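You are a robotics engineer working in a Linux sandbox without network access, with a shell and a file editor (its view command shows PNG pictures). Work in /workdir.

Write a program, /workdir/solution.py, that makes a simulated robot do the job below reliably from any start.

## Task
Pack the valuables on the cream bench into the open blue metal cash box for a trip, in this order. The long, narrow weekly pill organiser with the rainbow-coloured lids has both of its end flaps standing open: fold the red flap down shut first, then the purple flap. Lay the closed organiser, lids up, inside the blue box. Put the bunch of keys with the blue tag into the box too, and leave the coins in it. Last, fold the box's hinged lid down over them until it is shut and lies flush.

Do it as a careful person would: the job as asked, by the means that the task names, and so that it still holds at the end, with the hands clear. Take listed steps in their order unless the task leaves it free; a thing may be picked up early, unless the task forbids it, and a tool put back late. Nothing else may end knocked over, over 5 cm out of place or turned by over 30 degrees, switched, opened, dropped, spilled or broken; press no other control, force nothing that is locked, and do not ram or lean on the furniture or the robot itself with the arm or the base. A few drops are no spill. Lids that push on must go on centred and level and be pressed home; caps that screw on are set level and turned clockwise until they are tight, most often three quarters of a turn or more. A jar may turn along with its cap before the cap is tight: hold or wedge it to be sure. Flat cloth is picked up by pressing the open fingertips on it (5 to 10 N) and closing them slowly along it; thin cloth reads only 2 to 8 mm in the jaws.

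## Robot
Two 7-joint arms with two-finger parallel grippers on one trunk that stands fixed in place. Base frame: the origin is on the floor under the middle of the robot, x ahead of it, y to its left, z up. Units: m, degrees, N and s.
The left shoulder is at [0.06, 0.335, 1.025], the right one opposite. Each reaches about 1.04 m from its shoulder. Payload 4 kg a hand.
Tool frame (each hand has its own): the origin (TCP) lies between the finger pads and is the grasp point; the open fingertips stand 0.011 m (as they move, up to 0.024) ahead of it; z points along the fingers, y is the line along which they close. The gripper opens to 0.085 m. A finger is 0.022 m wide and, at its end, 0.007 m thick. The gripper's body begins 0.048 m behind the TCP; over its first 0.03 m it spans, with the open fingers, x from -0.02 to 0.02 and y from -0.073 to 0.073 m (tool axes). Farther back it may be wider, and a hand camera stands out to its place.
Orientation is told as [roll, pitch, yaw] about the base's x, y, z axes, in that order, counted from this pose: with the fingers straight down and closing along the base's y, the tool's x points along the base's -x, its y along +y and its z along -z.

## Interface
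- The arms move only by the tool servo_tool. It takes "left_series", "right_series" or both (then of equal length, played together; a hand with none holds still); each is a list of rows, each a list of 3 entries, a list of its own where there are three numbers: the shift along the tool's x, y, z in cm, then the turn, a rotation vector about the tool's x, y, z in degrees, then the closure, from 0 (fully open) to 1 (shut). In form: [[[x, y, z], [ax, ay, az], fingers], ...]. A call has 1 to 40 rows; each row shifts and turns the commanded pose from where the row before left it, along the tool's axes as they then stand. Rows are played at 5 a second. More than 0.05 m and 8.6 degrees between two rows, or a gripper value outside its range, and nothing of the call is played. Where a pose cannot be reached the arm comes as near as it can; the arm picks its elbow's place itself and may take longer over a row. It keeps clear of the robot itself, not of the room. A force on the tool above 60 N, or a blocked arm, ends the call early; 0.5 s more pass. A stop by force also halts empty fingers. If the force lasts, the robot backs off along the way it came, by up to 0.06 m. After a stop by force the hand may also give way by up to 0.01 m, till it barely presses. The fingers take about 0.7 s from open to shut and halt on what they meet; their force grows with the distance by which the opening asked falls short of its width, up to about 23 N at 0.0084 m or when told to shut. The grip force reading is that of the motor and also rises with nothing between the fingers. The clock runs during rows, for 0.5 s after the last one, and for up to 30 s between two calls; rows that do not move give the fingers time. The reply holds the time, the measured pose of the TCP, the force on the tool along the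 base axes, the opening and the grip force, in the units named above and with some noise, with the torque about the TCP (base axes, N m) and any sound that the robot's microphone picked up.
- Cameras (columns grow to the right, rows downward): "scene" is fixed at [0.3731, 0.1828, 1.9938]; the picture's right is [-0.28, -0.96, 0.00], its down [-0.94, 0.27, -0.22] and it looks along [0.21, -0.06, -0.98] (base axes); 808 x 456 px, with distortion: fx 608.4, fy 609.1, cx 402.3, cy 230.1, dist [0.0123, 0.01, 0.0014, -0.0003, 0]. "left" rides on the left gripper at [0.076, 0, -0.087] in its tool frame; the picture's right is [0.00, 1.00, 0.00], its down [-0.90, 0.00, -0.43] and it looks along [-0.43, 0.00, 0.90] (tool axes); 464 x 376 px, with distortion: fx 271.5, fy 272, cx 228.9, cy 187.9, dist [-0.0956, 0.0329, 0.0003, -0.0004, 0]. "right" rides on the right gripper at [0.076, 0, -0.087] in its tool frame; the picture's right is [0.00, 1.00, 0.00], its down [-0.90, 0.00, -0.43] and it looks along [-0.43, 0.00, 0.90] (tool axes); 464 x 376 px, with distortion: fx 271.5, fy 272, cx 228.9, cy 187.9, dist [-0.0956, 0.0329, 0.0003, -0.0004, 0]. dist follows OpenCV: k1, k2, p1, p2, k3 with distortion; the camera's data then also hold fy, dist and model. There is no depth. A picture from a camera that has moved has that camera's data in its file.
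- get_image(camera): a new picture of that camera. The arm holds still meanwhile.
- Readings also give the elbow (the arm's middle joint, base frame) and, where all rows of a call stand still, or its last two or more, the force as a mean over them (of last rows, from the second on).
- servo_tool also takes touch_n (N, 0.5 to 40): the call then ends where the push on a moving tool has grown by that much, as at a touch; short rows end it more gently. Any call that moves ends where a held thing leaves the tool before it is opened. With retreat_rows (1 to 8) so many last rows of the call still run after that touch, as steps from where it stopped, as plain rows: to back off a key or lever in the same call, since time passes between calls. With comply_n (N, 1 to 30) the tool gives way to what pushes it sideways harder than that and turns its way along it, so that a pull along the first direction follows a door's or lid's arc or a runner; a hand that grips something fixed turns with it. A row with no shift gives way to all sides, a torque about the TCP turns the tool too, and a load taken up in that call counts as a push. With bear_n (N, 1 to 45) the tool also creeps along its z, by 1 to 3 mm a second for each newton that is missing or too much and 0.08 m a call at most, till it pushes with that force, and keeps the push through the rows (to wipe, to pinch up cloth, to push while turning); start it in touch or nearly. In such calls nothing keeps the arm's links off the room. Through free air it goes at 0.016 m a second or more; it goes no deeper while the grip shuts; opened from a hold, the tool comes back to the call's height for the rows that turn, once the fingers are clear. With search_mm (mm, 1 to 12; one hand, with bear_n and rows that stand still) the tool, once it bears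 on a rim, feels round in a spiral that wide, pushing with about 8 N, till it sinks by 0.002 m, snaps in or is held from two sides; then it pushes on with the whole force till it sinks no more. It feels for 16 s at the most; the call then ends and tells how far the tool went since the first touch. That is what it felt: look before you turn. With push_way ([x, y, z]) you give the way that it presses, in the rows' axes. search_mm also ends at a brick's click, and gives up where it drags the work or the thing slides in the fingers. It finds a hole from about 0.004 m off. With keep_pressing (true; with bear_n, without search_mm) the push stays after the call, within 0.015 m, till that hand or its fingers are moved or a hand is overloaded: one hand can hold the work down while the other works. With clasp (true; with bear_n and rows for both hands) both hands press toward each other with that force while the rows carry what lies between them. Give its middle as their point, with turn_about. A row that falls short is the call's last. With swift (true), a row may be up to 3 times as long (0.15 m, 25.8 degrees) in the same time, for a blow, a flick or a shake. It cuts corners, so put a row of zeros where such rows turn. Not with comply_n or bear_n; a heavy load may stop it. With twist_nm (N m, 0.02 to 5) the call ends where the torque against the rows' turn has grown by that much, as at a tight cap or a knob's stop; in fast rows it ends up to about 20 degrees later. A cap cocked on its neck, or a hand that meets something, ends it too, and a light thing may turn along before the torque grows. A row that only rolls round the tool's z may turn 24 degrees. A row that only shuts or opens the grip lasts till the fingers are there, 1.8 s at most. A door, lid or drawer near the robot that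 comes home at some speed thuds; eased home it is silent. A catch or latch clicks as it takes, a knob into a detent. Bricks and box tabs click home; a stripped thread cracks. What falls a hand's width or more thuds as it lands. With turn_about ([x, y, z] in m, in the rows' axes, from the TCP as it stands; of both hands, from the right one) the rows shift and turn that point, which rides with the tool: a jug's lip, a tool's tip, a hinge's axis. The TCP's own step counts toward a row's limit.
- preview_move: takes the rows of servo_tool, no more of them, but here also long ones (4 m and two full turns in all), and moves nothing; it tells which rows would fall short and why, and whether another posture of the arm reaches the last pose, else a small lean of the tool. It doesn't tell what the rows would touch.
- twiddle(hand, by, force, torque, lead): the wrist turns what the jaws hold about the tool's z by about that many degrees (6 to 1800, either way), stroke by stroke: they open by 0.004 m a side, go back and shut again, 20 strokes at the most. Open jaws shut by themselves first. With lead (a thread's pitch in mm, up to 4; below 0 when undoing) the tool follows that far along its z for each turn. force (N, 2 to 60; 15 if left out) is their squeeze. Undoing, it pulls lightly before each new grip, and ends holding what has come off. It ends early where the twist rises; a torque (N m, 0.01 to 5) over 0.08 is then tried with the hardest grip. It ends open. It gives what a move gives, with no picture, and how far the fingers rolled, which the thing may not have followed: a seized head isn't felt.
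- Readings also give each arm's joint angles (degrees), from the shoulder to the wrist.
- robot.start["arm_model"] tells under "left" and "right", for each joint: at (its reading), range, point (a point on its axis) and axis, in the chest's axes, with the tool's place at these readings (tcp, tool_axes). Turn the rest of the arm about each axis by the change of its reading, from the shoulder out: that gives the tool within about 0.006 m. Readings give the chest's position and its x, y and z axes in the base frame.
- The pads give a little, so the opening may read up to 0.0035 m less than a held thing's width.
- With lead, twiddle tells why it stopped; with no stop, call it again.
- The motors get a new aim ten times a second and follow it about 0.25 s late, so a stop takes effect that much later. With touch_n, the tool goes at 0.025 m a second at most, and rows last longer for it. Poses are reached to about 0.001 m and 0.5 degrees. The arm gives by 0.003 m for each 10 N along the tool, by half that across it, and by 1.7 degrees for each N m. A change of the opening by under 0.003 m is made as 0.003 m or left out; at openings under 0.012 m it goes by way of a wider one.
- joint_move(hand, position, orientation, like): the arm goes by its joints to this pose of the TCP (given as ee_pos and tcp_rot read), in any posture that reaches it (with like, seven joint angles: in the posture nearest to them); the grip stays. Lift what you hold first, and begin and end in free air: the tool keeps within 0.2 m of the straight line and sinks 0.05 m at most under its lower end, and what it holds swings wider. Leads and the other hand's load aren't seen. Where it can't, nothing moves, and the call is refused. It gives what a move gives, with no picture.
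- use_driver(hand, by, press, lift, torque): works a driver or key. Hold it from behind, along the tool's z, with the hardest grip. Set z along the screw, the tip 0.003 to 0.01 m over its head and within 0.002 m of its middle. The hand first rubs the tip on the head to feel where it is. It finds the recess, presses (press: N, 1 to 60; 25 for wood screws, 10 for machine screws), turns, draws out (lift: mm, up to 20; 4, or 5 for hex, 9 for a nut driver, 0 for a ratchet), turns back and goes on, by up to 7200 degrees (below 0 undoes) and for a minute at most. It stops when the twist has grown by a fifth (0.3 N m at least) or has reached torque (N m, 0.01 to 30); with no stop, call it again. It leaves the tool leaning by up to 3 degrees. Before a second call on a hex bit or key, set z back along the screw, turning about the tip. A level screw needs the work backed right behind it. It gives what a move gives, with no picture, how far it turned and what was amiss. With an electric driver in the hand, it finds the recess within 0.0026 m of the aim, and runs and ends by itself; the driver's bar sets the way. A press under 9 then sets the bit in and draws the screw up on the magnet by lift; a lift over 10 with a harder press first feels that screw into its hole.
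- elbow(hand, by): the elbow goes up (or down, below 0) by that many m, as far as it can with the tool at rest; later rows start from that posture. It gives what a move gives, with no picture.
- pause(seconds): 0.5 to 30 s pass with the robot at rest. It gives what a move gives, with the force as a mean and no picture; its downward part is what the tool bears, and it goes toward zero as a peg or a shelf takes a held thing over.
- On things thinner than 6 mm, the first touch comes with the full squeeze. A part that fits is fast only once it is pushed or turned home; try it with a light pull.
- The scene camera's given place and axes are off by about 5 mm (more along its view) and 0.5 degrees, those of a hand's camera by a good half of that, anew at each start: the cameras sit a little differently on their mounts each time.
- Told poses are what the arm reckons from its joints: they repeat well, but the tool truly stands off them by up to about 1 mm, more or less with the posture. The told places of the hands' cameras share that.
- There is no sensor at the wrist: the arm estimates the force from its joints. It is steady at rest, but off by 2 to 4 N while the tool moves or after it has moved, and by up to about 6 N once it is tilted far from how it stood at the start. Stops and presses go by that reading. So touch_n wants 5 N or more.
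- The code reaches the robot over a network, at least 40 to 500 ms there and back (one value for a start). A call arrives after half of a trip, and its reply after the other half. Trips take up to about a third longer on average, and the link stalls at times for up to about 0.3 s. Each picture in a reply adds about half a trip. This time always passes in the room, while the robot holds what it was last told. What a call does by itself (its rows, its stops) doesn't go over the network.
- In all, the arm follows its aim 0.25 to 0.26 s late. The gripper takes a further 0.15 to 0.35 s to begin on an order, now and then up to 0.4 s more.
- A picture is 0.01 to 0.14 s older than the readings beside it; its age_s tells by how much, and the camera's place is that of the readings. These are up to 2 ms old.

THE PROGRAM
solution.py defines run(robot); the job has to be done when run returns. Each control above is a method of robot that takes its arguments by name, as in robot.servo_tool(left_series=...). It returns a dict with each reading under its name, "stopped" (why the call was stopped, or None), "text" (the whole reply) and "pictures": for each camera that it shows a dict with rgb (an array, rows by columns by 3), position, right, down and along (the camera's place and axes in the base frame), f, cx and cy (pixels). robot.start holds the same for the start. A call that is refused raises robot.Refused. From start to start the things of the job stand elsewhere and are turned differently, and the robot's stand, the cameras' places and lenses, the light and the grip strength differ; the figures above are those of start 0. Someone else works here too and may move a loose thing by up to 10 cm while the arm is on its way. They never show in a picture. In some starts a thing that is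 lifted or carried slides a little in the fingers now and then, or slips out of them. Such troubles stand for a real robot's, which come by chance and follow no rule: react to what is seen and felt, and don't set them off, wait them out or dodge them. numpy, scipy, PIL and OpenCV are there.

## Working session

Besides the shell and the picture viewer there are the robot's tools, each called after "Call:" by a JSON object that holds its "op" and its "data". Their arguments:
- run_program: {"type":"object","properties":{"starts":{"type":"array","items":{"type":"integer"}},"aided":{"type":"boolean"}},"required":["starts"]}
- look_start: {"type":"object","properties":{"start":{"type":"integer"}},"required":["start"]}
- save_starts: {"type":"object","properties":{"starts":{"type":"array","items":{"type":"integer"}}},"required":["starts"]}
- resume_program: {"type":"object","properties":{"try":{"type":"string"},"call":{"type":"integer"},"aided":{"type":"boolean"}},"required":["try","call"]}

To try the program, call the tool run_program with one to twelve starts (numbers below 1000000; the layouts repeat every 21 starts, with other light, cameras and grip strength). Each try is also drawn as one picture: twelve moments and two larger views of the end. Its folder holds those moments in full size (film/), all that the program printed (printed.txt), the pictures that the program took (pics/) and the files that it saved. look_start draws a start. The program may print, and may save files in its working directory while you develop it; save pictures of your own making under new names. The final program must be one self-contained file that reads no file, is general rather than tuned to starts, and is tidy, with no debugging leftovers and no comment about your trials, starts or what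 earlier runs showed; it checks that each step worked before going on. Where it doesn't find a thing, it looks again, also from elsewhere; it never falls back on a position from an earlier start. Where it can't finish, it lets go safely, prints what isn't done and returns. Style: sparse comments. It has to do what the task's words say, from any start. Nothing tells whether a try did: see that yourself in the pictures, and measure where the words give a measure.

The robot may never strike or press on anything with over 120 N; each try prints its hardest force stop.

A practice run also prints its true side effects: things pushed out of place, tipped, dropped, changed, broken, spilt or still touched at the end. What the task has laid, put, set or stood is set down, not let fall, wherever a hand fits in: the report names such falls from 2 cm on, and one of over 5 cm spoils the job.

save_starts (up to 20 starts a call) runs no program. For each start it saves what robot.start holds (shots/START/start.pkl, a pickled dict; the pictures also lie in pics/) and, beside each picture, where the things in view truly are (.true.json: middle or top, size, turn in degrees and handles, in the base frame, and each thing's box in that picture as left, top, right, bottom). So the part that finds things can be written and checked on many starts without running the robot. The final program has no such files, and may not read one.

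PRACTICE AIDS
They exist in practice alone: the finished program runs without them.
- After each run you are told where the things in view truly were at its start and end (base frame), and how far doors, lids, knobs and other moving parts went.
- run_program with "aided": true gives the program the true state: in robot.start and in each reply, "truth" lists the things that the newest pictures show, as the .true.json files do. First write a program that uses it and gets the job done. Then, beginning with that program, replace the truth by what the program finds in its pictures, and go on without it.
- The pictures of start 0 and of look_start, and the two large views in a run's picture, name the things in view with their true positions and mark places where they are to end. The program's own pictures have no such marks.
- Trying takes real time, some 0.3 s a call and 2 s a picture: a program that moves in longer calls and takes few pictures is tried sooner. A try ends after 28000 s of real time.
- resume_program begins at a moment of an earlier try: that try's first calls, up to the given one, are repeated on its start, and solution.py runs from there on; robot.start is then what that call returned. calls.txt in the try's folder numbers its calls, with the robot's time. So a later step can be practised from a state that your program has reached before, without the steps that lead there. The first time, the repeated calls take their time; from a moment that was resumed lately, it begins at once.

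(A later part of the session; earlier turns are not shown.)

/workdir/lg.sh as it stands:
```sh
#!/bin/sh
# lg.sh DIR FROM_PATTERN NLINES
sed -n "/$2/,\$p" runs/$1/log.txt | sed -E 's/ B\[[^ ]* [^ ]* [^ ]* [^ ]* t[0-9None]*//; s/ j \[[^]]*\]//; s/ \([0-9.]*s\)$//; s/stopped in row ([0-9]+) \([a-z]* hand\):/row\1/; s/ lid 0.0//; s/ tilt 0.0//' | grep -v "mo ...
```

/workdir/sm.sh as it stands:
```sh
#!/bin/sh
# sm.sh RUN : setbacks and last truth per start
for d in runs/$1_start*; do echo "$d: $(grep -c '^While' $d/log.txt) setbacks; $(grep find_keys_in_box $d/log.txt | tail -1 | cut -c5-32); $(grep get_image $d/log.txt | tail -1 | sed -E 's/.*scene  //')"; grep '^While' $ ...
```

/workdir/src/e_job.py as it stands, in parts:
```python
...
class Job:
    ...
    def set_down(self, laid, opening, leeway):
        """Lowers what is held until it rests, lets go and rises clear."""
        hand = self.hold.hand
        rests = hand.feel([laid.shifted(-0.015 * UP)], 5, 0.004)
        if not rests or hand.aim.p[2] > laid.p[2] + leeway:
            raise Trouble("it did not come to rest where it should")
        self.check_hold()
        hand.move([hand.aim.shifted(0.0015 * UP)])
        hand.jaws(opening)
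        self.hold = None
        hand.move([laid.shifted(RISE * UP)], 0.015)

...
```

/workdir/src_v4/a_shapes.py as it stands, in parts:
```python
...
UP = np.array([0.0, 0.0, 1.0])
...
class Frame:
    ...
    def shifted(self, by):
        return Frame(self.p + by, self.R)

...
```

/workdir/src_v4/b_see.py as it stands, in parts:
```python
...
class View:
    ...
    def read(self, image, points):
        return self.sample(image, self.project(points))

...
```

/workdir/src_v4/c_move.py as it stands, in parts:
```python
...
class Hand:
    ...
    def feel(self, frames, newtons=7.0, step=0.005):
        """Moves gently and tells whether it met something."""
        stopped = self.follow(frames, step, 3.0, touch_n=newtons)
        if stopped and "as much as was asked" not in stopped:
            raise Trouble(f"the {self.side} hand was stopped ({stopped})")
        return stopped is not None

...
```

```bash
cd /workdir; ./sm.sh 034 | cut -c1-230; cat kl.sh
```

```text
runs/034_start123: 1 setbacks; find_keys_in_box: q0.70 lid ; O[0.651, -0.003, 0.827] -61.0 t0 K[0.607, -0.073, 0.817] -45.0 t0 B[0.631, -0.018, 0.836] 118.0 t0 
While putting the keys into the box: it slipped from the fingers.
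runs/034_start124: 0 setbacks; find_keys_in_box: q0.72 lid ; O[0.607, -0.109, 0.827] -112.0 t0 K[0.673, -0.099, 0.818] -117.0 t8 B[0.618, -0.116, 0.836] -112.0 t0 
runs/034_start125: 1 setbacks; find_keys_in_box: q0.77 lid ; O[0.638, -0.082, 0.827] -174.0 t0 K[0.629, -0.017, 0.818] 0.0 t8 B[0.635, -0.062, 0.836] 6.0 t0 
While putting the keys into the box: the keys have moved.
runs/034_start126: 2 setbacks; find_keys_in_box: q0.62 lid ; O[0.646, -0.256, 0.827] -91.0 t0 K[0.703, -0.258, 0.818] -95.0 t8 B[0.659, -0.256, 0.836] -91.0 t0 
While putting the keys into the box: it did not come to rest where it should.
While putting the keys into the box: the fingers did not close on it.
runs/034_start127: 1 setbacks; find_keys_in_box: q0.81 lid ; O[0.622, -0.138, 0.827] -81.0 t0 K[0.558, -0.11, 0.817] -88.0 t0 B[0.605, -0.145, 0.836] 99.0 t0 
While putting the keys into the box: the fingers did not close on it.
runs/034_start128: 0 setbacks; find_keys_in_box: q0.78 lid ; O[0.645, 0.001, 0.827] -172.0 t0 K[0.636, 0.069, 0.818] 1.0 t8 B[0.641, 0.023, 0.836] 8.0 t0 
runs/034_start129: 0 setbacks; find_keys_in_box: q0.81 lid ; O[0.699, -0.047, 0.827] 92.0 t0 K[0.762, -0.086, 0.817] 92.0 t0 B[0.718, -0.05, 0.836] -89.0 t0 
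runs/034_start130: 0 setbacks; find_keys_in_box: q0.70 lid ; O[0.648, 0.012, 0.827] -77.0 t0 K[0.585, -0.003, 0.817] -79.0 t0 B[0.626, 0.007, 0.836] 103.0 t0 
runs/034_start131: 1 setbacks; find_keys_in_box: q0.72 lid ; O[0.599, -0.111, 0.827] 89.0 t0 K[0.662, -0.114, 0.817] 86.0 t0 B[0.62, -0.113, 0.836] -91.0 t0 
While putting the keys into the box: it slipped from the fingers.
runs/034_start135: 0 setbacks; find_keys_in_box: q0.79 lid ; O[0.617, -0.085, 0.827] 122.0 t0 K[0.667, -0.052, 0.818] -61.0 t8 B[0.631, -0.075, 0.836] -58.0 t0 
runs/034_start136: 1 setbacks; find_keys_in_box: q0.76 lid ; O[0.644, -0.051, 0.827] 92.0 t0 K[0.707, -0.049, 0.817] 86.0 t0 B[0.667, -0.05, 0.836] -89.0 t0 
While putting the keys into the box: it slipped from the fingers.
runs/034_start138: 0 setbacks; find_keys_in_box: q0.82 lid ; O[0.64, -0.11, 0.827] -95.0 t0 K[0.69, -0.115, 0.818] 78.0 t3 B[0.654, -0.113, 0.836] -95.0 t0 
#!/bin/sh
# kl.sh RUNDIR : key-stage log without the re-surveys
awk '/== pack_keys/{f=1} /== shut_lid/{f=0} f' runs/$1/log.txt | awk '/== let_go/{s=1} /== pack_keys/{s=0} !s' | grep -vE "mount_error|get_image scene|search_keys|joint_move|box_has" | sed -E 's/O\[[^K]*K/K/; s/B\[.*//; s/ j \[[^]]*\]//; s/ lid 0.0//; s/ tilt 0.0//; s/\([0-9.]+s\)//' | cut -c1-150
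```

```bash
cd /workdir && ./lg.sh 034_start126 "== pack_keys" 110 190
```

```text
== pack_keys
  [52] t129 l n25 tn- [0.331, 0.45, 1.099] F [-0.6, 0.7, 0.5] w 0.0852  
  [54] get_image scene  O[0.646, -0.256, 0.827] -91.0 t0 K[0.651, -0.506, 0.813] -156.0 t0 cas105.0
    search_keys: ['[0.643, -0.493, 0.81] yaw -150.0 ERR [-8.5, 13.5] 6.0']
    choose: right [0.606, -0.525, 0.954] yaw -150 lean [-11.0, -11.0] d0.594 bend 65-65 wind 223/223
  [56] t142 r n12 tn- [0.608, -0.523, 0.956] F [0.9, 0.4, -1.8] w 0.0852  
  [57] get_image right  O[0.646, -0.256, 0.827] -91.0 t0 K[0.651, -0.506, 0.813] -156.0 t0 cas105.0
    find_keys: q0.79 [0.65, -0.507, 0.81] yaw -154.0 ERR [-1.5, -0.5] 2.0
    choose: right [0.65, -0.507, 0.822] yaw -64 lean [-0.0, -0.0] d0.640 bend 66-75 wind 297/295
  [59] t151 r n14 tn- [0.651, -0.504, 0.899] F [2.9, 0.3, -0.8] w 0.0852  
  [60] get_image right  O[0.646, -0.256, 0.827] -91.0 t0 K[0.651, -0.506, 0.813] -156.0 t0 cas105.0
    find_keys: q0.85 [0.652, -0.506, 0.81] yaw -154.0 ERR [0.5, 0.5] 2.0
  [61] t162 r n16 tn8 [0.652, -0.504, 0.824] F [1.5, 0.6, 0.1] w 0.0852  
  [62] t163 r n1 tn- [0.652, -0.504, 0.825] F [1.8, -0.2, 1.2] w 0.07  
  [63] t165 r n3 tn- [0.652, -0.504, 0.849] F [1.7, 0.1, -1.5] w 0.07  
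    choose: right [0.7, -0.217, 0.834] yaw -1 lean [-12.0, 0.0] d0.615 bend 53-61 wind 328/324
  [65] t176 r n19 tn- [0.7, -0.214, 0.905] F [1.0, -0.8, -2.2] w 0.07  
  [66] get_image scene  O[0.646, -0.256, 0.827] -91.0 t0 K[0.704, -0.214, 0.893] -93.0 t11 cas105.0
    box_has_moved: False
  [67] t180 r n21 tn5 [0.701, -0.215, 0.861] F [2.4, 0.4, 0.0] w 0.07 row13 TOUCH 
While putting the keys into the box: it did not come to rest where it should.
== let_go
  [68] t181 r n1 tn- [0.701, -0.215, 0.861] F [2.2, 0.4, 0.2] w 0.07  
  [69] t189 r n19 tn- [0.652, -0.506, 0.848] F [1.3, -1.3, -0.2] w 0.07  
  [70] t191 r n10 tn5 [0.652, -0.506, 0.826] F [1.3, 0.9, 0.3] w 0.07 row8 TOUCH 
  [71] t193 r n1 tn- [0.652, -0.506, 0.825] F [1.3, 0.8, 0.3] w 0.0848  
  [72] t194 r n5 tn- [0.65, -0.506, 0.897] F [1.0, -0.4, 0.1] w 0.0848  
  [73] t198 r n14 tn- [0.328, -0.452, 1.099] F [1.2, 1.7, -1.4] w 0.0848  
  [75] get_image scene  O[0.646, -0.256, 0.827] -91.0 t0 K[0.653, -0.507, 0.813] -156.0 t0 cas105.0
    find_box: q0.99 lid 105.0 [0.659, -0.254, 0.81] yaw -91.7 ERR [0.0, 1.6] -0.7
    fit_organiser: q0.99 [0.639, -0.247, 0.81] yaw -91.4 ERR [-7.0, 8.7] -0.4
    fit_organiser: q0.98 [0.639, -0.247, 0.81] yaw -91.4 ERR [-7.0, 8.7] -0.4
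    fit_organiser: q0.99 [0.639, -0.247, 0.81] yaw -91.4 ERR [-7.0, 8.7] -0.4
    choose: right [0.619, -0.293, 1.144] yaw -150 lean [-11.0, -11.0] d0.654 bend 88-88 wind 198/198
  [77] t209 r n13 tn- [0.62, -0.292, 1.144] F [0.3, -0.5, -0.7] w 0.0848  
  [78] get_image right  O[0.646, -0.256, 0.827] -91.0 t0 K[0.653, -0.507, 0.813] -156.0 t0 cas105.0
    choose: right [0.6, -0.281, 1.014] yaw -150 lean [-11.0, -11.0] d0.563 bend 64-64 wind 194/194
  [80] t212 r n6 tn- [0.6, -0.281, 1.014] F [0.9, -0.6, 0.4] w 0.0848  
  [81] get_image right  O[0.646, -0.256, 0.827] -91.0 t0 K[0.653, -0.507, 0.813] -156.0 t0 cas105.0
    fit_organiser: q0.99 [0.646, -0.256, 0.816] yaw -91.2 ERR [-0.3, -0.4] -0.2
    fit_organiser: q0.41 [0.627, -0.256, 0.816] yaw -90.9 ERR [-19.0, -0.1] 0.1
    fit_organiser: q0.99 [0.646, -0.256, 0.816] yaw -91.2 ERR [-0.3, -0.4] -0.2
    flap_stands: False
    flap_stands: False
    survey: box q1.00 lid 105.6 [0.66, -0.256, 0.81] yaw -91.3 ERR [1.0, -0.3] -0.3 scene_error [  6.7 -10.5   0. ]
== pack_keys
  [82] t219 r n13 tn- [0.33, -0.451, 1.1] F [1.2, 0.0, 0.4] w 0.0848  
  [83] get_image scene  O[0.646, -0.256, 0.827] -91.0 t0 K[0.653, -0.507, 0.813] -156.0 t0 cas105.0
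    search_keys: ['[0.645, -0.495, 0.81] yaw -150.0 ERR [-8.0, 12.0] 6.0']
    choose: right [0.609, -0.527, 0.954] yaw -150 lean [-11.0, -11.0] d0.597 bend 66-66 wind 224/224
  [85] t229 r n12 tn- [0.609, -0.528, 0.955] F [0.0, -0.4, -1.2] w 0.0848  
  [86] get_image right  O[0.646, -0.256, 0.827] -91.0 t0 K[0.653, -0.507, 0.813] -156.0 t0 cas105.0
    find_keys: q0.79 [0.652, -0.508, 0.81] yaw -154.0 ERR [-1.0, -1.0] 2.0
    choose: right [0.652, -0.508, 0.822] yaw -64 lean [-0.0, -0.0] d0.643 bend 66-76 wind 298/296
  [88] t238 r n14 tn- [0.652, -0.508, 0.897] F [1.7, 0.5, -1.8] w 0.0848  
  [89] get_image right  O[0.646, -0.256, 0.827] -91.0 t0 K[0.653, -0.507, 0.813] -156.0 t0 cas105.0
    find_keys: q0.86 [0.653, -0.507, 0.81] yaw -154.0 ERR [0.0, 0.0] 2.0
  [90] t246 r n16 tn8 [0.653, -0.508, 0.823] F [0.8, 0.7, 0.1] w 0.0848  
  [91] t249 r n1 tn- [0.654, -0.509, 0.833] F [-1.3, -1.2, 11.9] w 0.0  
While putting the keys into the box: the fingers did not close on it.
== let_go
  [92] t250 r n1 tn- [0.654, -0.509, 0.833] F [-1.4, -1.3, 11.8] w 0.0  
  [93] t252 r n1 tn- [0.655, -0.51, 0.832] F [-0.1, 0.3, 0.3] w 0.0852  
  [94] t254 r n5 tn- [0.653, -0.507, 0.898] F [1.3, -2.0, -0.6] w 0.0852  
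  [95] t258 r n14 tn- [0.33, -0.451, 1.1] F [2.2, 0.5, -1.8] w 0.0852  
  [96] get_image scene  O[0.646, -0.256, 0.827] -91.0 t0 K[0.663, -0.576, 0.813] -174.0 t0 cas105.0
    find_box: q0.98 lid 105.0 [0.66, -0.255, 0.81] yaw -91.9 ERR [0.9, 0.8] -0.9
    fit_organiser: q0.99 [0.639, -0.248, 0.81] yaw -91.4 ERR [-6.8, 8.5] -0.4
    fit_organiser: q0.99 [0.639, -0.248, 0.81] yaw -91.4 ERR [-6.8, 8.5] -0.4
    fit_organiser: q0.99 [0.639, -0.248, 0.81] yaw -91.4 ERR [-6.8, 8.5] -0.4
    choose: right [0.62, -0.294, 1.144] yaw -150 lean [-11.0, -11.0] d0.655 bend 88-88 wind 198/198
  [98] t267 r n13 tn- [0.621, -0.294, 1.144] F [0.0, -0.2, 0.1] w 0.0852  
  [99] get_image right  O[0.646, -0.256, 0.827] -91.0 t0 K[0.663, -0.576, 0.813] -174.0 t0 cas105.0
    choose: right [0.601, -0.281, 1.014] yaw -150 lean [-11.0, -11.0] d0.563 bend 64-64 wind 194/194
  [101] t270 r n6 tn- [0.6, -0.282, 1.015] F [0.2, 0.3, 0.0] w 0.0852  
  [102] get_image right  O[0.646, -0.256, 0.827] -91.0 t0 K[0.663, -0.576, 0.813] -174.0 t0 cas105.0
    fit_organiser: q0.99 [0.646, -0.256, 0.816] yaw -91.1 ERR [-0.2, -0.4] -0.1
    fit_organiser: q0.38 [0.624, -0.256, 0.816] yaw -93.9 ERR [-22.1, 0.4] -2.9
    fit_organiser: q0.99 [0.646, -0.256, 0.816] yaw -91.1 ERR [-0.2, -0.4] -0.1
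    flap_stands: False
    flap_stands: False
    survey: box q0.99 lid 105.6 [0.66, -0.256, 0.81] yaw -91.3 ERR [0.8, -0.3] -0.3 scene_error [  6.9 -10.4   0. ]
== pack_keys
  [103] t277 r n13 tn- [0.33, -0.452, 1.101] F [1.0, 0.6, 0.4] w 0.0852  
  [104] get_image scene  O[0.646, -0.256, 0.827] -91.0 t0 K[0.663, -0.576, 0.813] -174.0 t0 cas105.0
    search_keys: ['[0.655, -0.562, 0.81] yaw -165.0 ERR [-8.0, 13.5] 9.0']
    choose: right [0.619, -0.595, 0.954] yaw -150 lean [-11.0, -11.0] d0.636 bend 72-72 wind 231/231
  [106] t288 r n13 tn- [0.62, -0.595, 0.955] F [0.7, 0.3, -1.0] w 0.0852  
  [107] get_image right  O[0.646, -0.256, 0.827] -91.0 t0 K[0.663, -0.576, 0.813] -174.0 t0 cas105.0
    find_keys: q0.80 [0.662, -0.576, 0.81] yaw -174.0 ERR [-1.0, -0.5] 0.0
    choose: right [0.662, -0.576, 0.822] yaw -84 lean [-0.0, -0.0] d0.674 bend 71-81 wind 286/284
  [109] t296 r n12 tn- [0.663, -0.577, 0.899] F [0.4, -0.2, 0.3] w 0.0852  
  [110] get_image right  O[0.646, -0.256, 0.827] -91.0 t0 K[0.663, -0.576, 0.813] -174.0 t0 cas105.0
    find_keys: q0.84 [0.662, -0.574, 0.81] yaw -170.0 ERR [-1.0, 1.5] 4.0
  [111] t306 r n16 tn8 [0.663, -0.576, 0.823] F [1.3, 0.9, 0.9] w 0.0852  
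  [112] t308 r n1 tn- [0.663, -0.576, 0.826] F [-0.7, -0.5, 3.5] w 0.07  
  [113] t309 r n3 tn- [0.663, -0.576, 0.848] F [1.9, 0.1, 0.0] w 0.07  
    choose: right [0.699, -0.257, 0.834] yaw -1 lean [-12.0, 0.0] d0.607 bend 52-60 wind 331/327
  [115] t319 r n20 tn- [0.7, -0.257, 0.903] F [1.2, 0.7, -0.9] w 0.07  
  [116] get_image scene  O[0.646, -0.256, 0.827] -91.0 t0 K[0.702, -0.257, 0.891] -94.0 t12 cas105.0
    box_has_moved: False
  [117] t324 r n21 tn5 [0.701, -0.257, 0.832] F [-0.5, 0.5, 0.0] w 0.07 row20 TOUCH 
  [118] t325 r n1 tn- [0.7, -0.257, 0.832] F [1.4, -0.6, -1.2] w 0.07  
  [119] t326 r n1 tn- [0.7, -0.257, 0.833] F [1.6, -0.3, -1.2] w 0.0848  
  [120] t328 r n5 tn- [0.698, -0.257, 0.903] F [1.1, 0.2, -1.6] w 0.0848  
    choose: right [0.672, -0.294, 0.967] yaw -90 lean [-11.0, -11.0] d0.605 bend 63-63 wind 257/257
  [122] t332 r n14 tn- [0.671, -0.295, 0.967] F [2.2, 0.2, 0.1] w 0.0848  
  [123] get_image right  O[0.646, -0.256, 0.827] -91.0 t0 K[0.703, -0.258, 0.818] -95.0 t8 cas105.0
    find_keys_in_box: q0.62 [0.704, -0.262, 0.816] yaw -100.0 ERR [0.8, -4.3] -5.0
== shut_lid
```

```bash
cd /workdir && grep -n "passed its" runs/034*/log.txt | cut -c1-140; for s in 123 131 136 127; do echo "#### $s"; ./kl.sh 034_start$s | head -24; done
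```

```text
runs/034_start126/log.txt:37:  [20] t56 l n4 tn- [0.646, 0.483, 0.86] F [0.4, 2.2, 3.3] w 0.0095 j [2, 48, 19, 72, 1, 58, 24] stopped in row
#### 123
== pack_keys
  [54] t118 l n20 tn- [0.33, 0.451, 1.1] F [0.5, -0.7, 0.9] w 0.0853  
    choose: left [0.499, 0.685, 0.954] yaw 180 lean [-15.0, 0.0] d0.551 bend 56-56 wind 153/153 
  [58] t128 l n12 tn- [0.498, 0.686, 0.954] F [-0.1, 0.2, 0.0] w 0.0853  
  [59] get_image left  K[0.612, -0.262, 0.813] -70.0 t0 
    find_keys: None 
  [60] t135 l n12 tn- [0.33, 0.45, 1.101] F [-1.1, -0.4, 1.0] w 0.0853  
    choose: right [0.58, -0.299, 0.954] yaw -120 lean [-11.0, -11.0] d0.517 bend 53-53 wind 224/224 
  [62] t139 r n12 tn- [0.581, -0.298, 0.956] F [0.5, 1.6, -0.9] w 0.0853  
  [63] get_image right  K[0.612, -0.262, 0.813] -70.0 t0 
    find_keys: q0.79 [0.612, -0.262, 0.81] yaw -68.0 ERR [-0.5, 0.5] 2.0 
    choose: right [0.612, -0.262, 0.822] yaw -158 lean [-0.0, -0.0] d0.585 bend 59-68 wind 175/172 
  [65] t146 r n8 tn- [0.613, -0.26, 0.899] F [0.6, 1.4, -0.8] w 0.0853  
  [66] get_image right  K[0.612, -0.262, 0.813] -70.0 t0 
    find_keys: q0.74 [0.613, -0.261, 0.81] yaw -68.0 ERR [0.5, 1.5] 2.0 
  [67] t155 r n16 tn8 [0.613, -0.26, 0.824] F [0.7, 0.1, 0.1] w 0.0853  
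  [68] t157 r n1 tn- [0.613, -0.26, 0.826] F [0.7, 0.6, 4.6] w 0.0701  
  [69] t158 r n3 tn- [0.612, -0.26, 0.849] F [0.3, -0.4, -1.6] w 0.0701  
    choose: right [0.595, -0.034, 0.835] yaw -151 lean [4.0, 4.0] d0.672 bend 78-87 wind 167/165 
  [71] t169 r n19 tn- [0.675, -0.258, 0.922] F [0.4, 0.6, -1.0] w 0.0093 stopped in row 10 (right hand): the held thing left the tool 
While putting the keys into the box: it slipped from the fingers.
== pack_keys
  [81] t196 r n24 tn- [0.33, -0.45, 1.099] F [0.8, 0.9, -0.7] w 0.0853  
    choose: right [0.651, -0.322, 0.954] yaw -150 lean [-11.0, -11.0] d0.583 bend 60-60 wind 200/200 
#### 131
== pack_keys
  [56] t116 l n21 tn- [0.33, 0.451, 1.099] F [0.2, 0.8, 0.1] w 0.0853  
    choose: right [0.57, -0.331, 0.954] yaw -120 lean [-11.0, -11.0] d0.511 bend 53-53 wind 228/228 
  [60] t129 r n12 tn- [0.571, -0.331, 0.955] F [0.2, -0.5, -0.4] w 0.0853  
  [61] get_image right  K[0.602, -0.298, 0.813] -29.0 t0 
    find_keys: q0.79 [0.603, -0.298, 0.81] yaw -28.0 ERR [0.5, -0.0] 1.0 
    choose: right [0.603, -0.298, 0.822] yaw -118 lean [-0.0, -0.0] d0.573 bend 57-67 wind 218/215 
  [63] t135 r n4 tn- [0.603, -0.298, 0.898] F [0.2, 0.0, 0.6] w 0.0853  
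  [64] get_image right  K[0.602, -0.298, 0.813] -29.0 t0 
    find_keys: q0.74 [0.602, -0.297, 0.81] yaw -26.0 ERR [-0.5, 1.0] 3.0 
  [65] t145 r n16 tn8 [0.602, -0.298, 0.822] F [-0.3, -0.7, 0.5] w 0.0853  
  [66] t147 r n1 tn- [0.602, -0.298, 0.826] F [-1.8, -0.6, 7.6] w 0.0699  
  [67] t149 r n3 tn- [0.602, -0.298, 0.848] F [0.4, -1.1, -0.7] w 0.0699  
    choose: right [0.662, -0.112, 0.833] yaw -1 lean [-6.0, 0.0] d0.639 bend 62-70 wind 321/319 
  [69] t158 r n22 tn- [0.59, -0.338, 0.848] F [-0.3, -0.9, 0.9] w 0.0187 stopped in row 9 (right hand): the held thing left the tool 
While putting the keys into the box: it slipped from the fingers.
== pack_keys
  [79] t181 r n14 tn- [0.331, -0.451, 1.1] F [-0.1, -0.8, -0.1] w 0.0853  
    choose: right [0.573, -0.369, 0.954] yaw -120 lean [-11.0, -11.0] d0.518 bend 54-54 wind 234/234 
  [83] t192 r n11 tn- [0.574, -0.369, 0.954] F [0.3, -1.9, 0.4] w 0.0853  
  [84] get_image right  K[0.604, -0.329, 0.813] 10.0 t0 
    find_keys: q0.81 [0.604, -0.33, 0.81] yaw 14.0 ERR [0.0, -1.5] 4.0 
    choose: right [0.604, -0.33, 0.822] yaw -76 lean [-0.0, -0.0] d0.574 bend 57-67 wind 264/261 
  [86] t199 r n9 tn- [0.604, -0.33, 0.898] F [0.6, -1.6, 0.7] w 0.0853  
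#### 136
== pack_keys
  [54] t120 l n21 tn- [0.329, 0.45, 1.1] F [-0.1, -0.4, 0.8] w 0.0852  
    choose: right [0.529, -0.265, 0.954] yaw -150 lean [-11.0, -11.0] d0.471 bend 49-49 wind 186/186 
  [58] t132 r n12 tn- [0.528, -0.265, 0.956] F [-2.1, -0.2, 1.1] w 0.0852  
  [59] get_image right  K[0.567, -0.229, 0.813] -6.0 t0 
    find_keys: q0.79 [0.566, -0.231, 0.81] yaw -4.0 ERR [-1.0, -1.5] 2.0 
    choose: right [0.566, -0.231, 0.822] yaw -94 lean [-0.0, -0.0] d0.548 bend 55-64 wind 233/229 
  [61] t141 r n10 tn- [0.566, -0.231, 0.899] F [-2.0, 0.6, 0.4] w 0.0852  
  [62] get_image right  K[0.567, -0.229, 0.813] -6.0 t0 
    find_keys: q0.76 [0.566, -0.23, 0.81] yaw -4.0 ERR [-1.0, -0.5] 2.0 
  [63] t151 r n16 tn8 [0.566, -0.23, 0.824] F [-2.4, -0.4, 2.1] w 0.0852  
  [64] t152 r n1 tn- [0.568, -0.23, 0.834] F [-3.3, -0.1, 4.6] w 0.0 stopped in row 1 (right hand): the held thing left the tool 
While putting the keys into the box: it slipped from the fingers.
== pack_keys
  [76] t179 r n17 tn- [0.33, -0.45, 1.098] F [-0.7, 1.6, 0.4] w 0.0852  
    choose: right [0.551, -0.357, 0.954] yaw -150 lean [-11.0, -11.0] d0.497 bend 52-52 wind 201/201 
  [79] t189 r n11 tn- [0.551, -0.357, 0.952] F [-2.2, -1.0, 0.1] w 0.0852  
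  [80] get_image right  K[0.589, -0.326, 0.813] -4.0 t0 
    find_keys: q0.80 [0.589, -0.326, 0.81] yaw -2.0 ERR [-0.5, 0.0] 2.0 
    choose: right [0.589, -0.326, 0.822] yaw -92 lean [-0.0, -0.0] d0.559 bend 56-65 wind 246/243 
  [82] t196 r n11 tn- [0.589, -0.325, 0.896] F [-2.9, 0.2, 1.3] w 0.0852  
  [83] get_image right  K[0.589, -0.326, 0.813] -4.0 t0 
    find_keys: q0.77 [0.588, -0.326, 0.81] yaw 0.0 ERR [-1.5, 0.0] 4.0 
  [84] t205 r n16 tn8 [0.588, -0.325, 0.82] F [-1.8, -0.1, 2.6] w 0.0852  
#### 127
== pack_keys
  [49] t115 l n22 tn- [0.332, 0.451, 1.101] F [0.8, 1.5, 0.9] w 0.0853  
    choose: right [0.527, -0.472, 0.954] yaw -150 lean [-11.0, -11.0] d0.508 bend 56-56 wind 218/218 
  [53] t126 r n10 tn- [0.526, -0.471, 0.954] F [-1.5, -0.1, -1.5] w 0.0853  
  [54] get_image right  K[0.565, -0.437, 0.813] -50.0 t0 
    find_keys: q0.83 [0.564, -0.437, 0.81] yaw -48.0 ERR [-1.0, -0.0] 2.0 
    choose: right [0.564, -0.437, 0.822] yaw -138 lean [-0.0, -0.0] d0.546 bend 54-64 wind 212/208 
  [56] t132 r n5 tn- [0.564, -0.436, 0.896] F [0.2, -0.4, 0.1] w 0.0853  
  [57] get_image right  K[0.565, -0.437, 0.813] -50.0 t0 
    find_keys: q0.72 [0.564, -0.437, 0.81] yaw -48.0 ERR [-1.0, 0.0] 2.0 
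  [58] t141 r n16 tn8 [0.565, -0.437, 0.825] F [-0.5, -0.8, 5.8] w 0.086  
  [59] t143 r n1 tn- [0.566, -0.433, 0.834] F [-1.8, 5.6, 20.6] w 0.0  
While putting the keys into the box: the fingers did not close on it.
== pack_keys
  [71] t168 r n20 tn- [0.329, -0.451, 1.099] F [1.6, 1.0, -0.9] w 0.0853  
    choose: right [0.526, -0.53, 0.954] yaw -150 lean [-11.0, -11.0] d0.532 bend 60-60 wind 226/226 
  [74] t178 r n10 tn- [0.526, -0.529, 0.954] F [-2.4, -0.2, -1.1] w 0.0853  
  [75] get_image right  K[0.563, -0.495, 0.813] -25.0 t0 
    find_keys: q0.83 [0.562, -0.496, 0.81] yaw -22.0 ERR [-1.5, -0.5] 3.0 
    choose: right [0.562, -0.496, 0.822] yaw -112 lean [-0.0, -0.0] d0.557 bend 56-65 wind 245/241 
  [77] t185 r n8 tn- [0.561, -0.494, 0.896] F [0.3, 0.3, 0.7] w 0.0853  
  [78] get_image right  K[0.563, -0.495, 0.813] -25.0 t0 
    find_keys: q0.76 [0.562, -0.496, 0.81] yaw -20.0 ERR [-1.5, -0.5] 5.0 
  [79] t194 r n16 tn8 [0.561, -0.494, 0.822] F [-0.2, -0.1, 0.5] w 0.0853  
```

```bash
cd /workdir && python3 - <<'EOF'
s=open('src/e_job.py').read()
old='''        hand = self.hold.hand
        rests = hand.feel([laid.shifted(-0.015 * UP)], 5, 0.004)
        if not rests or hand.aim.p[2] > laid.p[2] + leeway:'''
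new='''        hand, below = self.hold.hand, laid.shifted(-0.015 * UP)
        rests = hand.feel([below], 5, 0.004)
        if hand.aim.p[2] > laid.p[2] + 0.006:
            rests = hand.feel([below], 6, 0.004)
        if not rests or hand.aim.p[2] > laid.p[2] + leeway:'''
assert old in s
open('src/e_job.py','w').write(s.replace(old,new))
EOF
cat src/b_see.py
```

```text
class Grid:
    """Square cells on the bench's plane; rows run along x, columns along y."""

    def __init__(self, low, high, cell):
        self.low, self.cell = np.array(low, float), cell
        self.x, self.y = np.meshgrid(*(np.arange(a, b, cell) for a, b in zip(low, high)), indexing="ij")

    @staticmethod
    def around(point, reach, cell):
        return Grid(point[:2] - reach, point[:2] + reach, cell)

    def points(self, z):
        return np.stack([self.x, self.y, np.full_like(self.x, z)], -1)

    def place(self, index):
        return self.low + self.cell * np.asarray(index, float)


def work_area(cell):
    return Grid((0.42, -0.8), (1.0, 0.8), cell)


class View:
    """One picture with its camera; `seen` is 0 where the hand's own fingers hide the room."""

    def __init__(self, picture, tool=None, width=None):
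        self.camera = picture
        self.rgb = np.asarray(picture["rgb"], np.float32) / 255
        self.eye = np.asarray(picture["position"], float)
        self.axes = np.array([picture[k] for k in ("right", "down", "along")], float)
        self.hsv = cv2.cvtColor(cv2.GaussianBlur(self.rgb, (0, 0), 0.6), cv2.COLOR_RGB2HSV)
        self.seen = np.ones(self.rgb.shape[:2], np.float32)
        self.tints = {}
        if tool is not None:
            balls = finger_balls(width)
            centres = tool(balls[:, :3])
            sizes = picture["f"] * (balls[:, 3] + 0.002) / ((centres - self.eye) @ self.axes[2])
            for (u, v), size in zip(self.project(centres), sizes):
                cv2.circle(self.seen, (int(u), int(v)), int(size), 0.0, -1)

    def project(self, points):
        local = (np.asarray(points, float) - self.eye) @ self.axes.T
        depth = np.maximum(local[..., 2], 1e-3)
        x, y = np.clip(local[..., 0] / depth, -2, 2), np.clip(local[..., 1] / depth, -2, 2)
        k1, k2, p1, p2, k3 = self.camera.get("dist", np.zeros(5))
        r = x * x + y * y
        gain = np.maximum(1 + r * (k1 + r * (k2 + r * k3)), 0.6)
        u = x * gain + 2 * p1 * x * y + p2 * (r + 2 * x * x)
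        v = y * gain + p1 * (r + 2 * y * y) + 2 * p2 * x * y
        c = self.camera
        return np.stack([c["cx"] + c["f"] * u, c["cy"] + c.get("fy", c["f"]) * v], -1)

    def on_level(self, pixel, z):
        c = self.camera
        ray = np.array([(pixel[0] - c["cx"]) / c["f"], (pixel[1] - c["cy"]) / c["f"], 1.0]) @ self.axes
        return self.eye + ray * (z - self.eye[2]) / ray[2]

    def pixels_per_metre(self, point):
        return self.camera["f"] / np.linalg.norm(point - self.eye)

    def tint(self, colour):
        if colour not in self.tints:
            hue, spread, least = COLOURS[colour]
            h, s, v = cv2.split(self.hsv)
            match = np.clip(1.4 * np.exp(-(wrap(h - hue) / spread) ** 2), 0, 1)
            self.tints[colour] = match * np.clip((s - least) / 0.2, 0, 1) * np.clip((v - 0.05) / 0.05, 0, 1)
        return self.tints[colour]

    @staticmethod
    def sample(image, pixels):
        pixels = np.asarray(pixels, np.float32)
        rows = pixels if pixels.ndim == 3 else pixels[None]
        values = cv2.remap(image, rows[..., 0], rows[..., 1], cv2.INTER_LINEAR)
        return values if pixels.ndim == 3 else values[0]

    def read(self, image, points):
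        return self.sample(image, self.project(points))

    def silhouette(self, frame, parts):
        mask = np.zeros(self.seen.shape, np.uint8)
        for _, shape in parts:
            hull = cv2.convexHull(self.project(frame(shape)).astype(np.float32))
            cv2.fillConvexPoly(mask, np.round(hull).astype(np.int32), 1)
        return mask

    def outline(self, vertices, count):
        """Points on the contour of a convex body as (first vertex, second vertex, share between them)."""
        rays = vertices - self.eye
        ahead = rays.mean(0) / np.linalg.norm(rays.mean(0))
        across = np.cross(self.axes[1], ahead)
        flat = np.stack([rays @ across, rays @ np.cross(ahead, across)], -1)
        flat /= np.maximum(rays @ ahead, 0.01)[:, None]
        first = cv2.convexHull(flat.astype(np.float32), returnPoints=False)[:, 0]
        second = np.roll(first, -1)
        ends = np.concatenate([[0], np.cumsum(np.linalg.norm(flat[second] - flat[first], axis=1))])
        stops = (np.arange(count) + 0.5) / count * ends[-1]
        side = np.searchsorted(ends, stops) - 1
        return first[side], second[side], ((stops - ends[side]) / np.diff(ends)[side])[:, None]


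def find_edges(view, frame, parts, reach, count):
    """Seeks the edge of each part's colour across its expected contour, `reach` metres either way."""
    found, sought = [], 0
    for index, (colour, shape) in enumerate(parts):
        vertices = frame(shape)
        first, second, share = view.outline(vertices, count)
        points = vertices[first] + share * (vertices[second] - vertices[first])
        pixels = view.project(points)
        along = view.project(points + 0.01 * (vertices[second] - vertices[first])) - pixels
        normals = np.stack([along[:, 1], -along[:, 0]], -1) / (np.linalg.norm(along, axis=1)[:, None] + 1e-9)
        span = int(np.clip(reach * view.pixels_per_metre(vertices.mean(0)), 2, 40)) + 2
        steps = np.arange(-span, span + 0.1, 0.5)
        lines = pixels[:, None] + steps[None, :, None] * normals[:, None]
        usable = view.sample(view.seen, lines).min(1) > 0.9
        twins = [part for i, part in enumerate(parts) if i != index and part[0] == colour]
        if twins:
            covered = view.silhouette(frame, twins)
            usable &= view.sample(covered, pixels[:, None] + normals[:, None] * [[0], [2], [5]]).max(1) == 0
        profile = view.sample(view.tint(colour), lines)
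        drop = (profile[:, :-8] + profile[:, 1:-7] + profile[:, 2:-6]
                - profile[:, 6:-2] - profile[:, 7:-1] - profile[:, 8:]) / 3
        steps = steps[4:-4]
        best = np.argmax(drop * (1 - 0.3 * (steps / span) ** 2), 1)
        colours = view.sample(view.rgb, lines)
        change = np.linalg.norm(colours[:, 5:-3] - colours[:, 3:-5], axis=2)
        weight = change ** 2 * (np.abs(steps - steps[best][:, None] - 0.5) <= 2) + 1e-9
        bloom = 0.5 if colour == "blue" else 0.0
        targets = pixels + normals * ((weight @ steps) / weight.sum(1) + bloom)[:, None]
        good = usable & (drop[np.arange(count), best] > 0.3)
        found.append((first[good], second[good], share[good], targets[good], normals[good]))
        sought += usable.sum()
    return found, sought


@dataclass(frozen=True)
class Sighting:
    frame: Frame
    quality: float
    lid: float = 0.0


LYING = (0.05, 0.05, 1e-5, 1e-4, 1e-4, 0.5, 1e-2)
PROPPED = (0.05, 0.05, 0.01, 0.2, 0.2, 0.5, 1e-2)


def fit(view, guess, parts_at, freedom, reaches, count):
    """Fits pose and lid angle to the picture; `freedom` is the spread allowed to each of the seven."""
    def posed(values):
        change = values * freedom
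        frame = Frame(guess.frame.p + change[:3], turned_by(change[3:6]) @ guess.frame.R)
        return frame, guess.lid + change[6]

    def misses(values):
        frame, lid = posed(values)
        rows = []
        for (_, shape), (first, second, share, targets, normals) in zip(parts_at(lid), edges):
            points = frame(shape[first] + share * (shape[second] - shape[first]))
            rows.append(((view.project(points) - targets) * normals).sum(1))
        return np.concatenate(rows)

    values, scale = np.zeros(7), view.pixels_per_metre(guess.frame.p)
    for reach in reaches:
        frame, lid = posed(values)
        edges, sought = find_edges(view, frame, parts_at(lid), reach, count)
        if sum(len(e[0]) for e in edges) < 15:
            return replace(guess, quality=0.0)
        values = least_squares(lambda v: np.concatenate([misses(v), 0.7 * v]), values, loss="cauchy",
                               f_scale=max(0.7, 0.25 * reach * scale), max_nfev=15).x
    frame, lid = posed(values)
    agreeing = np.sum(np.abs(misses(values)) < max(1.3, 0.0018 * scale))
    return Sighting(frame, float(agreeing / max(sought, 60)), lid)


def fit_organiser(view, frame, cells=range(1, 6), freedom=LYING):
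    parts = organiser_parts(cells)
    return fit(view, Sighting(frame, 0.0), lambda _: parts, freedom, (0.012, 0.007, 0.004, 0.003), 28)


def fit_box(view, guess, lid_freedom=0.01):
    """The height is left a little free to take up the camera's own error, then put back on the bench."""
    slack = 0.008 * np.linalg.norm(guess.frame.p - view.eye)
    freedom = (0.05, 0.05, slack, 1e-4, 1e-4, 0.5, lid_freedom)
    box = fit(view, guess, box_parts, freedom, (0.02, 0.012, 0.006, 0.004), 110)
    return replace(box, frame=Frame.flat(*box.frame.p[:2], box.frame.yaw))


def pad_contrast(view, tool, errors, gap):
    """How well the open pads' outline shows where it would if the camera sat off by each of these errors."""
    edge = np.array([(0.0097, 0.006, 0), (0.0097, 0, 0), (-0.0097, 0, 0), (-0.0097, 0, -0.028)])
    edge += [0, OPEN / 2 - 0.0007, tip_ahead(OPEN) - 0.0018]
    points, normals = [], []
    for side, (a, b) in itertools.product((-1, 1), zip(edge, edge[1:])):
        line = np.linspace(a, b, 14)[1:-1] * [1, side, 1]
        u, v = np.diff(view.project(tool(line[[0, -1]])), axis=0)[0]
        points.append(line)
        normals.append(np.tile(side * np.array([-v, u]) / np.hypot(u, v), (len(line), 1)))
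    pixels = view.project(tool(np.vstack(points) - errors[:, None]))
    pad, room = (view.sample(view.rgb, pixels + sign * gap * np.vstack(normals)) for sign in (-1, 1))
    dark_grey = np.clip(1 - np.ptp(pad, axis=2) / 0.3, 0, 1) * np.clip(1.5 - pad.max(2) / 0.5, 0, 1)
    return (np.sqrt(np.linalg.norm(room - pad, axis=2)) * dark_grey).mean(1)


def mount_error(shots):
    """How far a hand's camera sits off its told place (tool axes), from (view, tool) pairs with open jaws."""
    error = np.zeros(3)
    for reach, gap in ((0.011, 2.5), (0.003, 1.5), (0.0008, 1.0)):
        errors = error + corners(*[np.linspace(-reach, reach, 15)] * 3)
        contrast = np.mean([pad_contrast(view, tool, errors, gap) for view, tool in shots], 0)
        error = errors[np.argmax(contrast - 300 * (errors ** 2).sum(1))]
    return error


def row_of_lids(view, z):
    """The likeliest place on one level for the five middle lids in their order of colours."""
    grid = work_area(0.003)
    pixels = view.project(grid.points(z))
    maps = [cv2.blur(view.sample(view.tint(colour), pixels), (9, 9)) for colour in LID_COLOURS[1:6]]
    maps = [np.sqrt(cv2.GaussianBlur(m, (0, 0), 2).clip(0)) for m in maps]
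    best = (0.0, None)
    for yaw in range(0, 360, 5):
        step = spin(yaw)[:2, 0] * CELL / grid.cell
        votes = np.sort([ndimage.shift(m, np.round((2 - i) * step), order=0) for i, m in enumerate(maps)], 0)
        score = (votes.sum(0) + votes[1] - votes[4]) / 5
        index = np.unravel_index(np.argmax(score), score.shape)
        if score[index] > best[0]:
            centre = grid.place(index) + 0.004 * spin(yaw)[:2, 1]
            best = (float(score[index]), Frame.flat(*centre, yaw, z - FLAP_HINGE[2]))
    return best


def best_of(sightings, least):
    return max((s for s in sightings if s is not None and s.quality > least), key=lambda s: s.quality, default=None)


def find_organiser(view, floor=BENCH):
    score, frame = row_of_lids(view, floor + FLAP_HINGE[2])
    asides = (0.0, -0.009, 0.009) if score > 0.35 else ()
    return best_of((fit_organiser(view, frame.shifted(aside * frame.R[:, 1])) for aside in asides), 0.5)


def find_propped_organiser(view):
    """Finds the organiser where it leans on the box or lies across it."""
    guesses = [row_of_lids(view, BENCH + height + FLAP_HINGE[2])[1] for height in (0.025, 0.05)]
    tilted = [Frame(guess.p, guess.R @ pitched(pitch)) for guess in guesses if guess for pitch in (-18, 0, 18)]
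    rough = [fit_organiser(view, frame, freedom=PROPPED).frame for frame in tilted]
    return best_of((fit_organiser(view, frame, freedom=PROPPED) for frame in rough), 0.6)


def flap_stands(view, frame, cell):
    """Whether the patch of an end flap's colour fits it raised far better than shut; None where it is not seen."""
    masks = np.array([view.silhouette(frame @ flap_frame(cell, degrees), [(None, FLAP_SHAPE)]) * view.seen > 0
                      for degrees in (0, 50, 80, FLAP_OPEN)])
    coloured = (view.tint(LID_COLOURS[cell]) > 0.3) & masks.any(0)
    shut, *raised = (masks & coloured).sum((1, 2)) / ((masks | coloured).sum((1, 2)) + 20)
    if max(raised) > max(0.45, 2 * shut):
        return True
    return False if shut > 0.25 else None


def find_box(view):
    blue = ((view.tint("blue") > 0.5) & (view.seen > 0)).astype(np.uint8)
    count, labels, stats, centres = cv2.connectedComponentsWithStats(
        cv2.morphologyEx(blue, cv2.MORPH_CLOSE, np.ones((7, 7), np.uint8)))
    guesses = []
    for label in range(1, count):
        middle = view.on_level(centres[label], BENCH + 0.07)
        area = stats[label, cv2.CC_STAT_AREA] / view.pixels_per_metre(middle) ** 2
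        if area < 0.015 or not (0.35 < middle[0] < 1.0 and abs(middle[1]) < 0.8):
            continue
        blob = ndimage.binary_fill_holes(labels == label)
        for lid, yaw in itertools.product((LID_OPEN, 0.0), range(0, 360, 10)):
            frame, parts = Frame.flat(*middle[:2], yaw), box_parts(lid)
            for _ in range(2):
                m = cv2.moments(view.silhouette(frame, parts), True)
                drawn = np.array([m["m10"], m["m01"]]) / max(m["m00"], 1)
                frame = frame.shifted(middle - view.on_level(drawn, BENCH + 0.07))
            mask = view.silhouette(frame, parts) * view.seen > 0
            guesses.append(Sighting(frame, (mask & blob).sum() / (mask | blob).sum(), lid))
    guesses.sort(key=lambda g: -g.quality)
    return best_of((fit_box(view, guess) for guess in guesses[:5]), 0.5)


def box_mask(view, box):
    if box is None:
        return np.zeros(view.seen.shape, np.float32)
    mask = view.silhouette(box.frame, box_parts(box.lid))
    margin = 2 * int(0.004 * view.pixels_per_metre(box.frame.p)) + 3
    return cv2.dilate(mask, np.ones((margin, margin), np.uint8)).astype(np.float32)


def box_has_moved(view, earlier, box):
    """A small shift shows in the fit, a large one as blue beside the box where an earlier view had none."""
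    same = fit_box(view, box)
    was_blue = cv2.dilate((earlier.tint("blue") > 0.3) + box_mask(view, box), np.ones((5, 5), np.uint8))
    around = view.silhouette(box.frame, [(None, corners((-0.24, 0.24), (-0.2, 0.26), (0.0, 0.2)))])
    fresh = ((view.tint("blue") > 0.6) & (around > was_blue)).sum() / view.pixels_per_metre(box.frame.p) ** 2
    return fresh > 0.003 or (same.quality > 0.4 and not same.frame.near(box.frame, 0.012, 5))


def new_in_box(view, earlier, box):
    """Whether something as large as the keys has come into the box since an earlier view from this camera."""
    change = np.abs(cv2.GaussianBlur(view.rgb - earlier.rgb, (0, 0), 1.0)).max(2)
    inside = view.silhouette(box.frame, [(None, rounded([(BOX_RIM, 0.005)]))]) > 0
    return np.sum(inside & (change > 0.15)) / view.pixels_per_metre(box.frame.p) ** 2 > 0.0006


def keys_pattern(yaw, cell):
    """A top view of the keys, and one of the brass blade in their middle alone."""
    size, fine = 2 * int(0.052 / cell) + 1, 4
    image, brass = np.zeros((2, size * fine, size * fine), np.float32)

    def spots(points):
        turned = np.asarray(points) @ spin(yaw)[:2, :2].T
        return np.round(turned[:, ::-1] / cell * fine + (size * fine - 1) / 2).astype(np.int32)

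    ring = KEY_PIVOT + 0.0125 * np.array([spin(a)[:2, 0] for a in range(0, 360, 20)])
    cv2.polylines(image, [spots(ring)], True, 0.5, max(1, int(0.002 / cell * fine)))
    for angle in KEY_FAN:
        cv2.fillPoly(image, [spots(KEY_PIVOT + KEY_BLADE @ spin(angle)[:2, :2].T)], 0.7)
    cv2.fillPoly(image, [spots(KEY_HEADS)], 1.0)
    cv2.fillPoly(brass, [spots(KEY_PIVOT + KEY_BLADE)], 1.0)
    return [cv2.resize(drawn, (size, size), interpolation=cv2.INTER_AREA) for drawn in (image, brass)]


def match_keys(marks, known, grid, yaws, floor, count, brass=0.0):
    """The best places for the keys in a top view of marks, by weighted correlation; brass settles their turn."""
    def gather(image, kernel):
        return cv2.filter2D(image.astype(np.float32), -1, kernel, borderType=cv2.BORDER_CONSTANT)

    blur, scores, bonuses = 0.0012 / grid.cell, [], []
    marks = cv2.GaussianBlur(marks, (0, 0), blur)
    for yaw in yaws:
        pattern, blade = keys_pattern(yaw, grid.cell)
        pattern = cv2.GaussianBlur(pattern, (0, 0), blur)
        near = (ndimage.distance_transform_edt(pattern < 0.2) * grid.cell < 0.014).astype(np.float32)
        n = gather(known, near) + 1e-3
        m, t = gather(known * marks, near), gather(known, pattern)
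        shared = gather(known * marks, pattern) - m * t / n
        spread = ((gather(known * marks ** 2, near) - m * m / n + 0.01 * n)
                  * (gather(known, pattern ** 2) - t * t / n).clip(1e-3))
        scores.append(shared / np.sqrt(spread.clip(1e-6)) * np.clip((t / pattern.sum() - 0.4) / 0.4, 0, 1))
        bonuses.append(0.25 * gather(known * brass, blade / blade.sum()))
    totals, found = np.add(scores, bonuses), []
    for _ in range(count):
        which, *index = np.unravel_index(np.argmax(totals), totals.shape)
        x, y = grid.place(index)
        found.append(Sighting(Frame.flat(x, y, yaws[which], floor), float(scores[which][tuple(index)])))
        totals[:, np.hypot(grid.x - x, grid.y - y) < 0.06] = -1
    return found


def keys_on_bench(view, grid, hidden, yaws, count):
    pixels = view.project(grid.points(BENCH + 0.002))
    top = view.sample(view.rgb, pixels)
    known = view.sample(view.seen * (1 - hidden), pixels) > 0.9
    small = cv2.resize(top, None, fx=grid.cell / 0.005, fy=grid.cell / 0.005, interpolation=cv2.INTER_AREA)
    ground = cv2.morphologyEx(cv2.medianBlur(small, 3), cv2.MORPH_CLOSE, np.ones((11, 11), np.uint8))
    ratio = top / (cv2.resize(ground, top.shape[1::-1]) + 0.02)
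    hue, saturation, _ = cv2.split(cv2.cvtColor(top, cv2.COLOR_RGB2HSV))
    gaudy = np.clip((saturation - 0.45) / 0.15, 0, 1) * (np.abs(wrap(hue - 40)) > 18) * (np.abs(hue - 225) > 30)
    warmth = cv2.GaussianBlur(np.log((ratio[..., 0] + 0.03) / (ratio[..., 2] + 0.03)), (0, 0), 0.0008 / grid.cell)
    dark, tinted = np.clip((0.9 - ratio.min(2)) / 0.45, 0, 1), np.clip((np.abs(warmth) - 0.06) / 0.2, 0, 1)
    marks, brass = (0.75 * dark + 0.25 * tinted) * (1 - gaudy), np.clip((warmth - 0.12) / 0.25, 0, 1) * (1 - gaudy)
    return match_keys(marks, known, grid, yaws, BENCH, count, brass)


def search_keys(view, box, clutter):
    grid = Grid((clutter.front - 0.1, -0.8), (clutter.line + 0.05, 0.8), 0.0025)
    guesses = keys_on_bench(view, grid, box_mask(view, box), np.arange(0, 360, 15), 14)
    return [g.frame for g in guesses if g.quality > 0.6 and clutter.distance(g.frame.p) > 0.01]


def find_keys(view, box, near):
    """The keys around a place, in a close view; they have to show their blue tag."""
    hidden = box_mask(view, box)
    blue = view.tint("blue") * (1 - hidden)
    guesses = keys_on_bench(view, Grid.around(near, 0.17, 0.002), hidden, np.arange(0, 360, 10), 6)
    for guess in sorted(guesses, key=lambda g: np.linalg.norm(g.frame.p - near) - g.quality):
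        tag = view.read(blue, Grid.around(guess.frame.p, 0.028, 0.001).points(BENCH + 0.004)) > 0.3
        if guess.quality > 0.6 and tag.sum() > 20:
            grid, yaws = Grid.around(guess.frame.p, 0.065, 0.001), guess.frame.yaw + np.arange(-8, 9, 2)
            return best_of(keys_on_bench(view, grid, hidden, yaws, 1), 0.64)
    return None


def find_keys_in_box(view, box, organiser):
    """The keys are where the floor lacks its blue; glare pales that blue but does not take it away."""
    grid = Grid.around(box.frame.p, 0.15, 0.002)
    points = grid.points(BENCH + COIN_TOP + 0.003)
    inside = (np.abs(box.frame.local(points)[..., :2]) < BOX_HALF - 0.005).all(-1)
    hidden = view.silhouette(organiser, [(None, corners((-0.108, 0.108), (-0.031, 0.024), (0.0, 0.027)))])
    red, _, blue = np.moveaxis(view.read(view.rgb, points), -1, 0)
    coins = ndimage.binary_dilation(view.read(view.tint("orange"), points) > 0.3, iterations=2)
    known = inside & (view.read(view.seen * (1 - hidden), points) > 0.9) & ~coins & (blue < 0.97)
    if known.sum() < 500:
        return None
    marks = np.clip(1.4 - 3.5 * (blue - red) / np.median((blue - red)[known]), 0, 1)
    return best_of(match_keys(marks, known, grid, np.arange(0, 360, 10), BENCH + COIN_TOP, 1), 0.48)


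class Clutter:
    """Where other things stand: whatever is strongly coloured, and all behind the line where their row begins."""

    def __init__(self, view, box, organiser):
        self.grid = grid = work_area(0.005)
        hidden = box_mask(view, box)
        if organiser is not None:
            hidden += view.silhouette(organiser, [(None, corners((-0.12, 0.12), (-0.04, 0.055), (0, 0.075)))])
        coloured = (view.hsv[..., 1] > 0.42) & (view.hsv[..., 2] > 0.15) & (hidden == 0)
        things = view.read(coloured.astype(np.float32), grid.points(BENCH + 0.02)) > 0.5
        things = ndimage.binary_opening(things & (grid.x > box.frame.p[0] - 0.03), np.ones((4, 4)))
        columns = things.any(0) & (np.abs(grid.y[0]) < 0.55)
        fronts = grid.x[np.argmax(things, 0), 0][columns]
        self.line = float(np.percentile(fronts, 20)) if columns.sum() > 10 else box.frame.p[0] + 0.15
        self.front = self.line - FREE_STRIP
        things |= grid.x > self.line - 0.01
        self.field = grid.cell * (ndimage.distance_transform_edt(~things) - ndimage.distance_transform_edt(things))

    def distance(self, points):
        index = np.round((points[..., :2] - self.grid.low) / self.grid.cell).astype(int)
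        index = np.clip(index, 0, np.array(self.field.shape) - 1)
        return self.field[index[..., 0], index[..., 1]]
```

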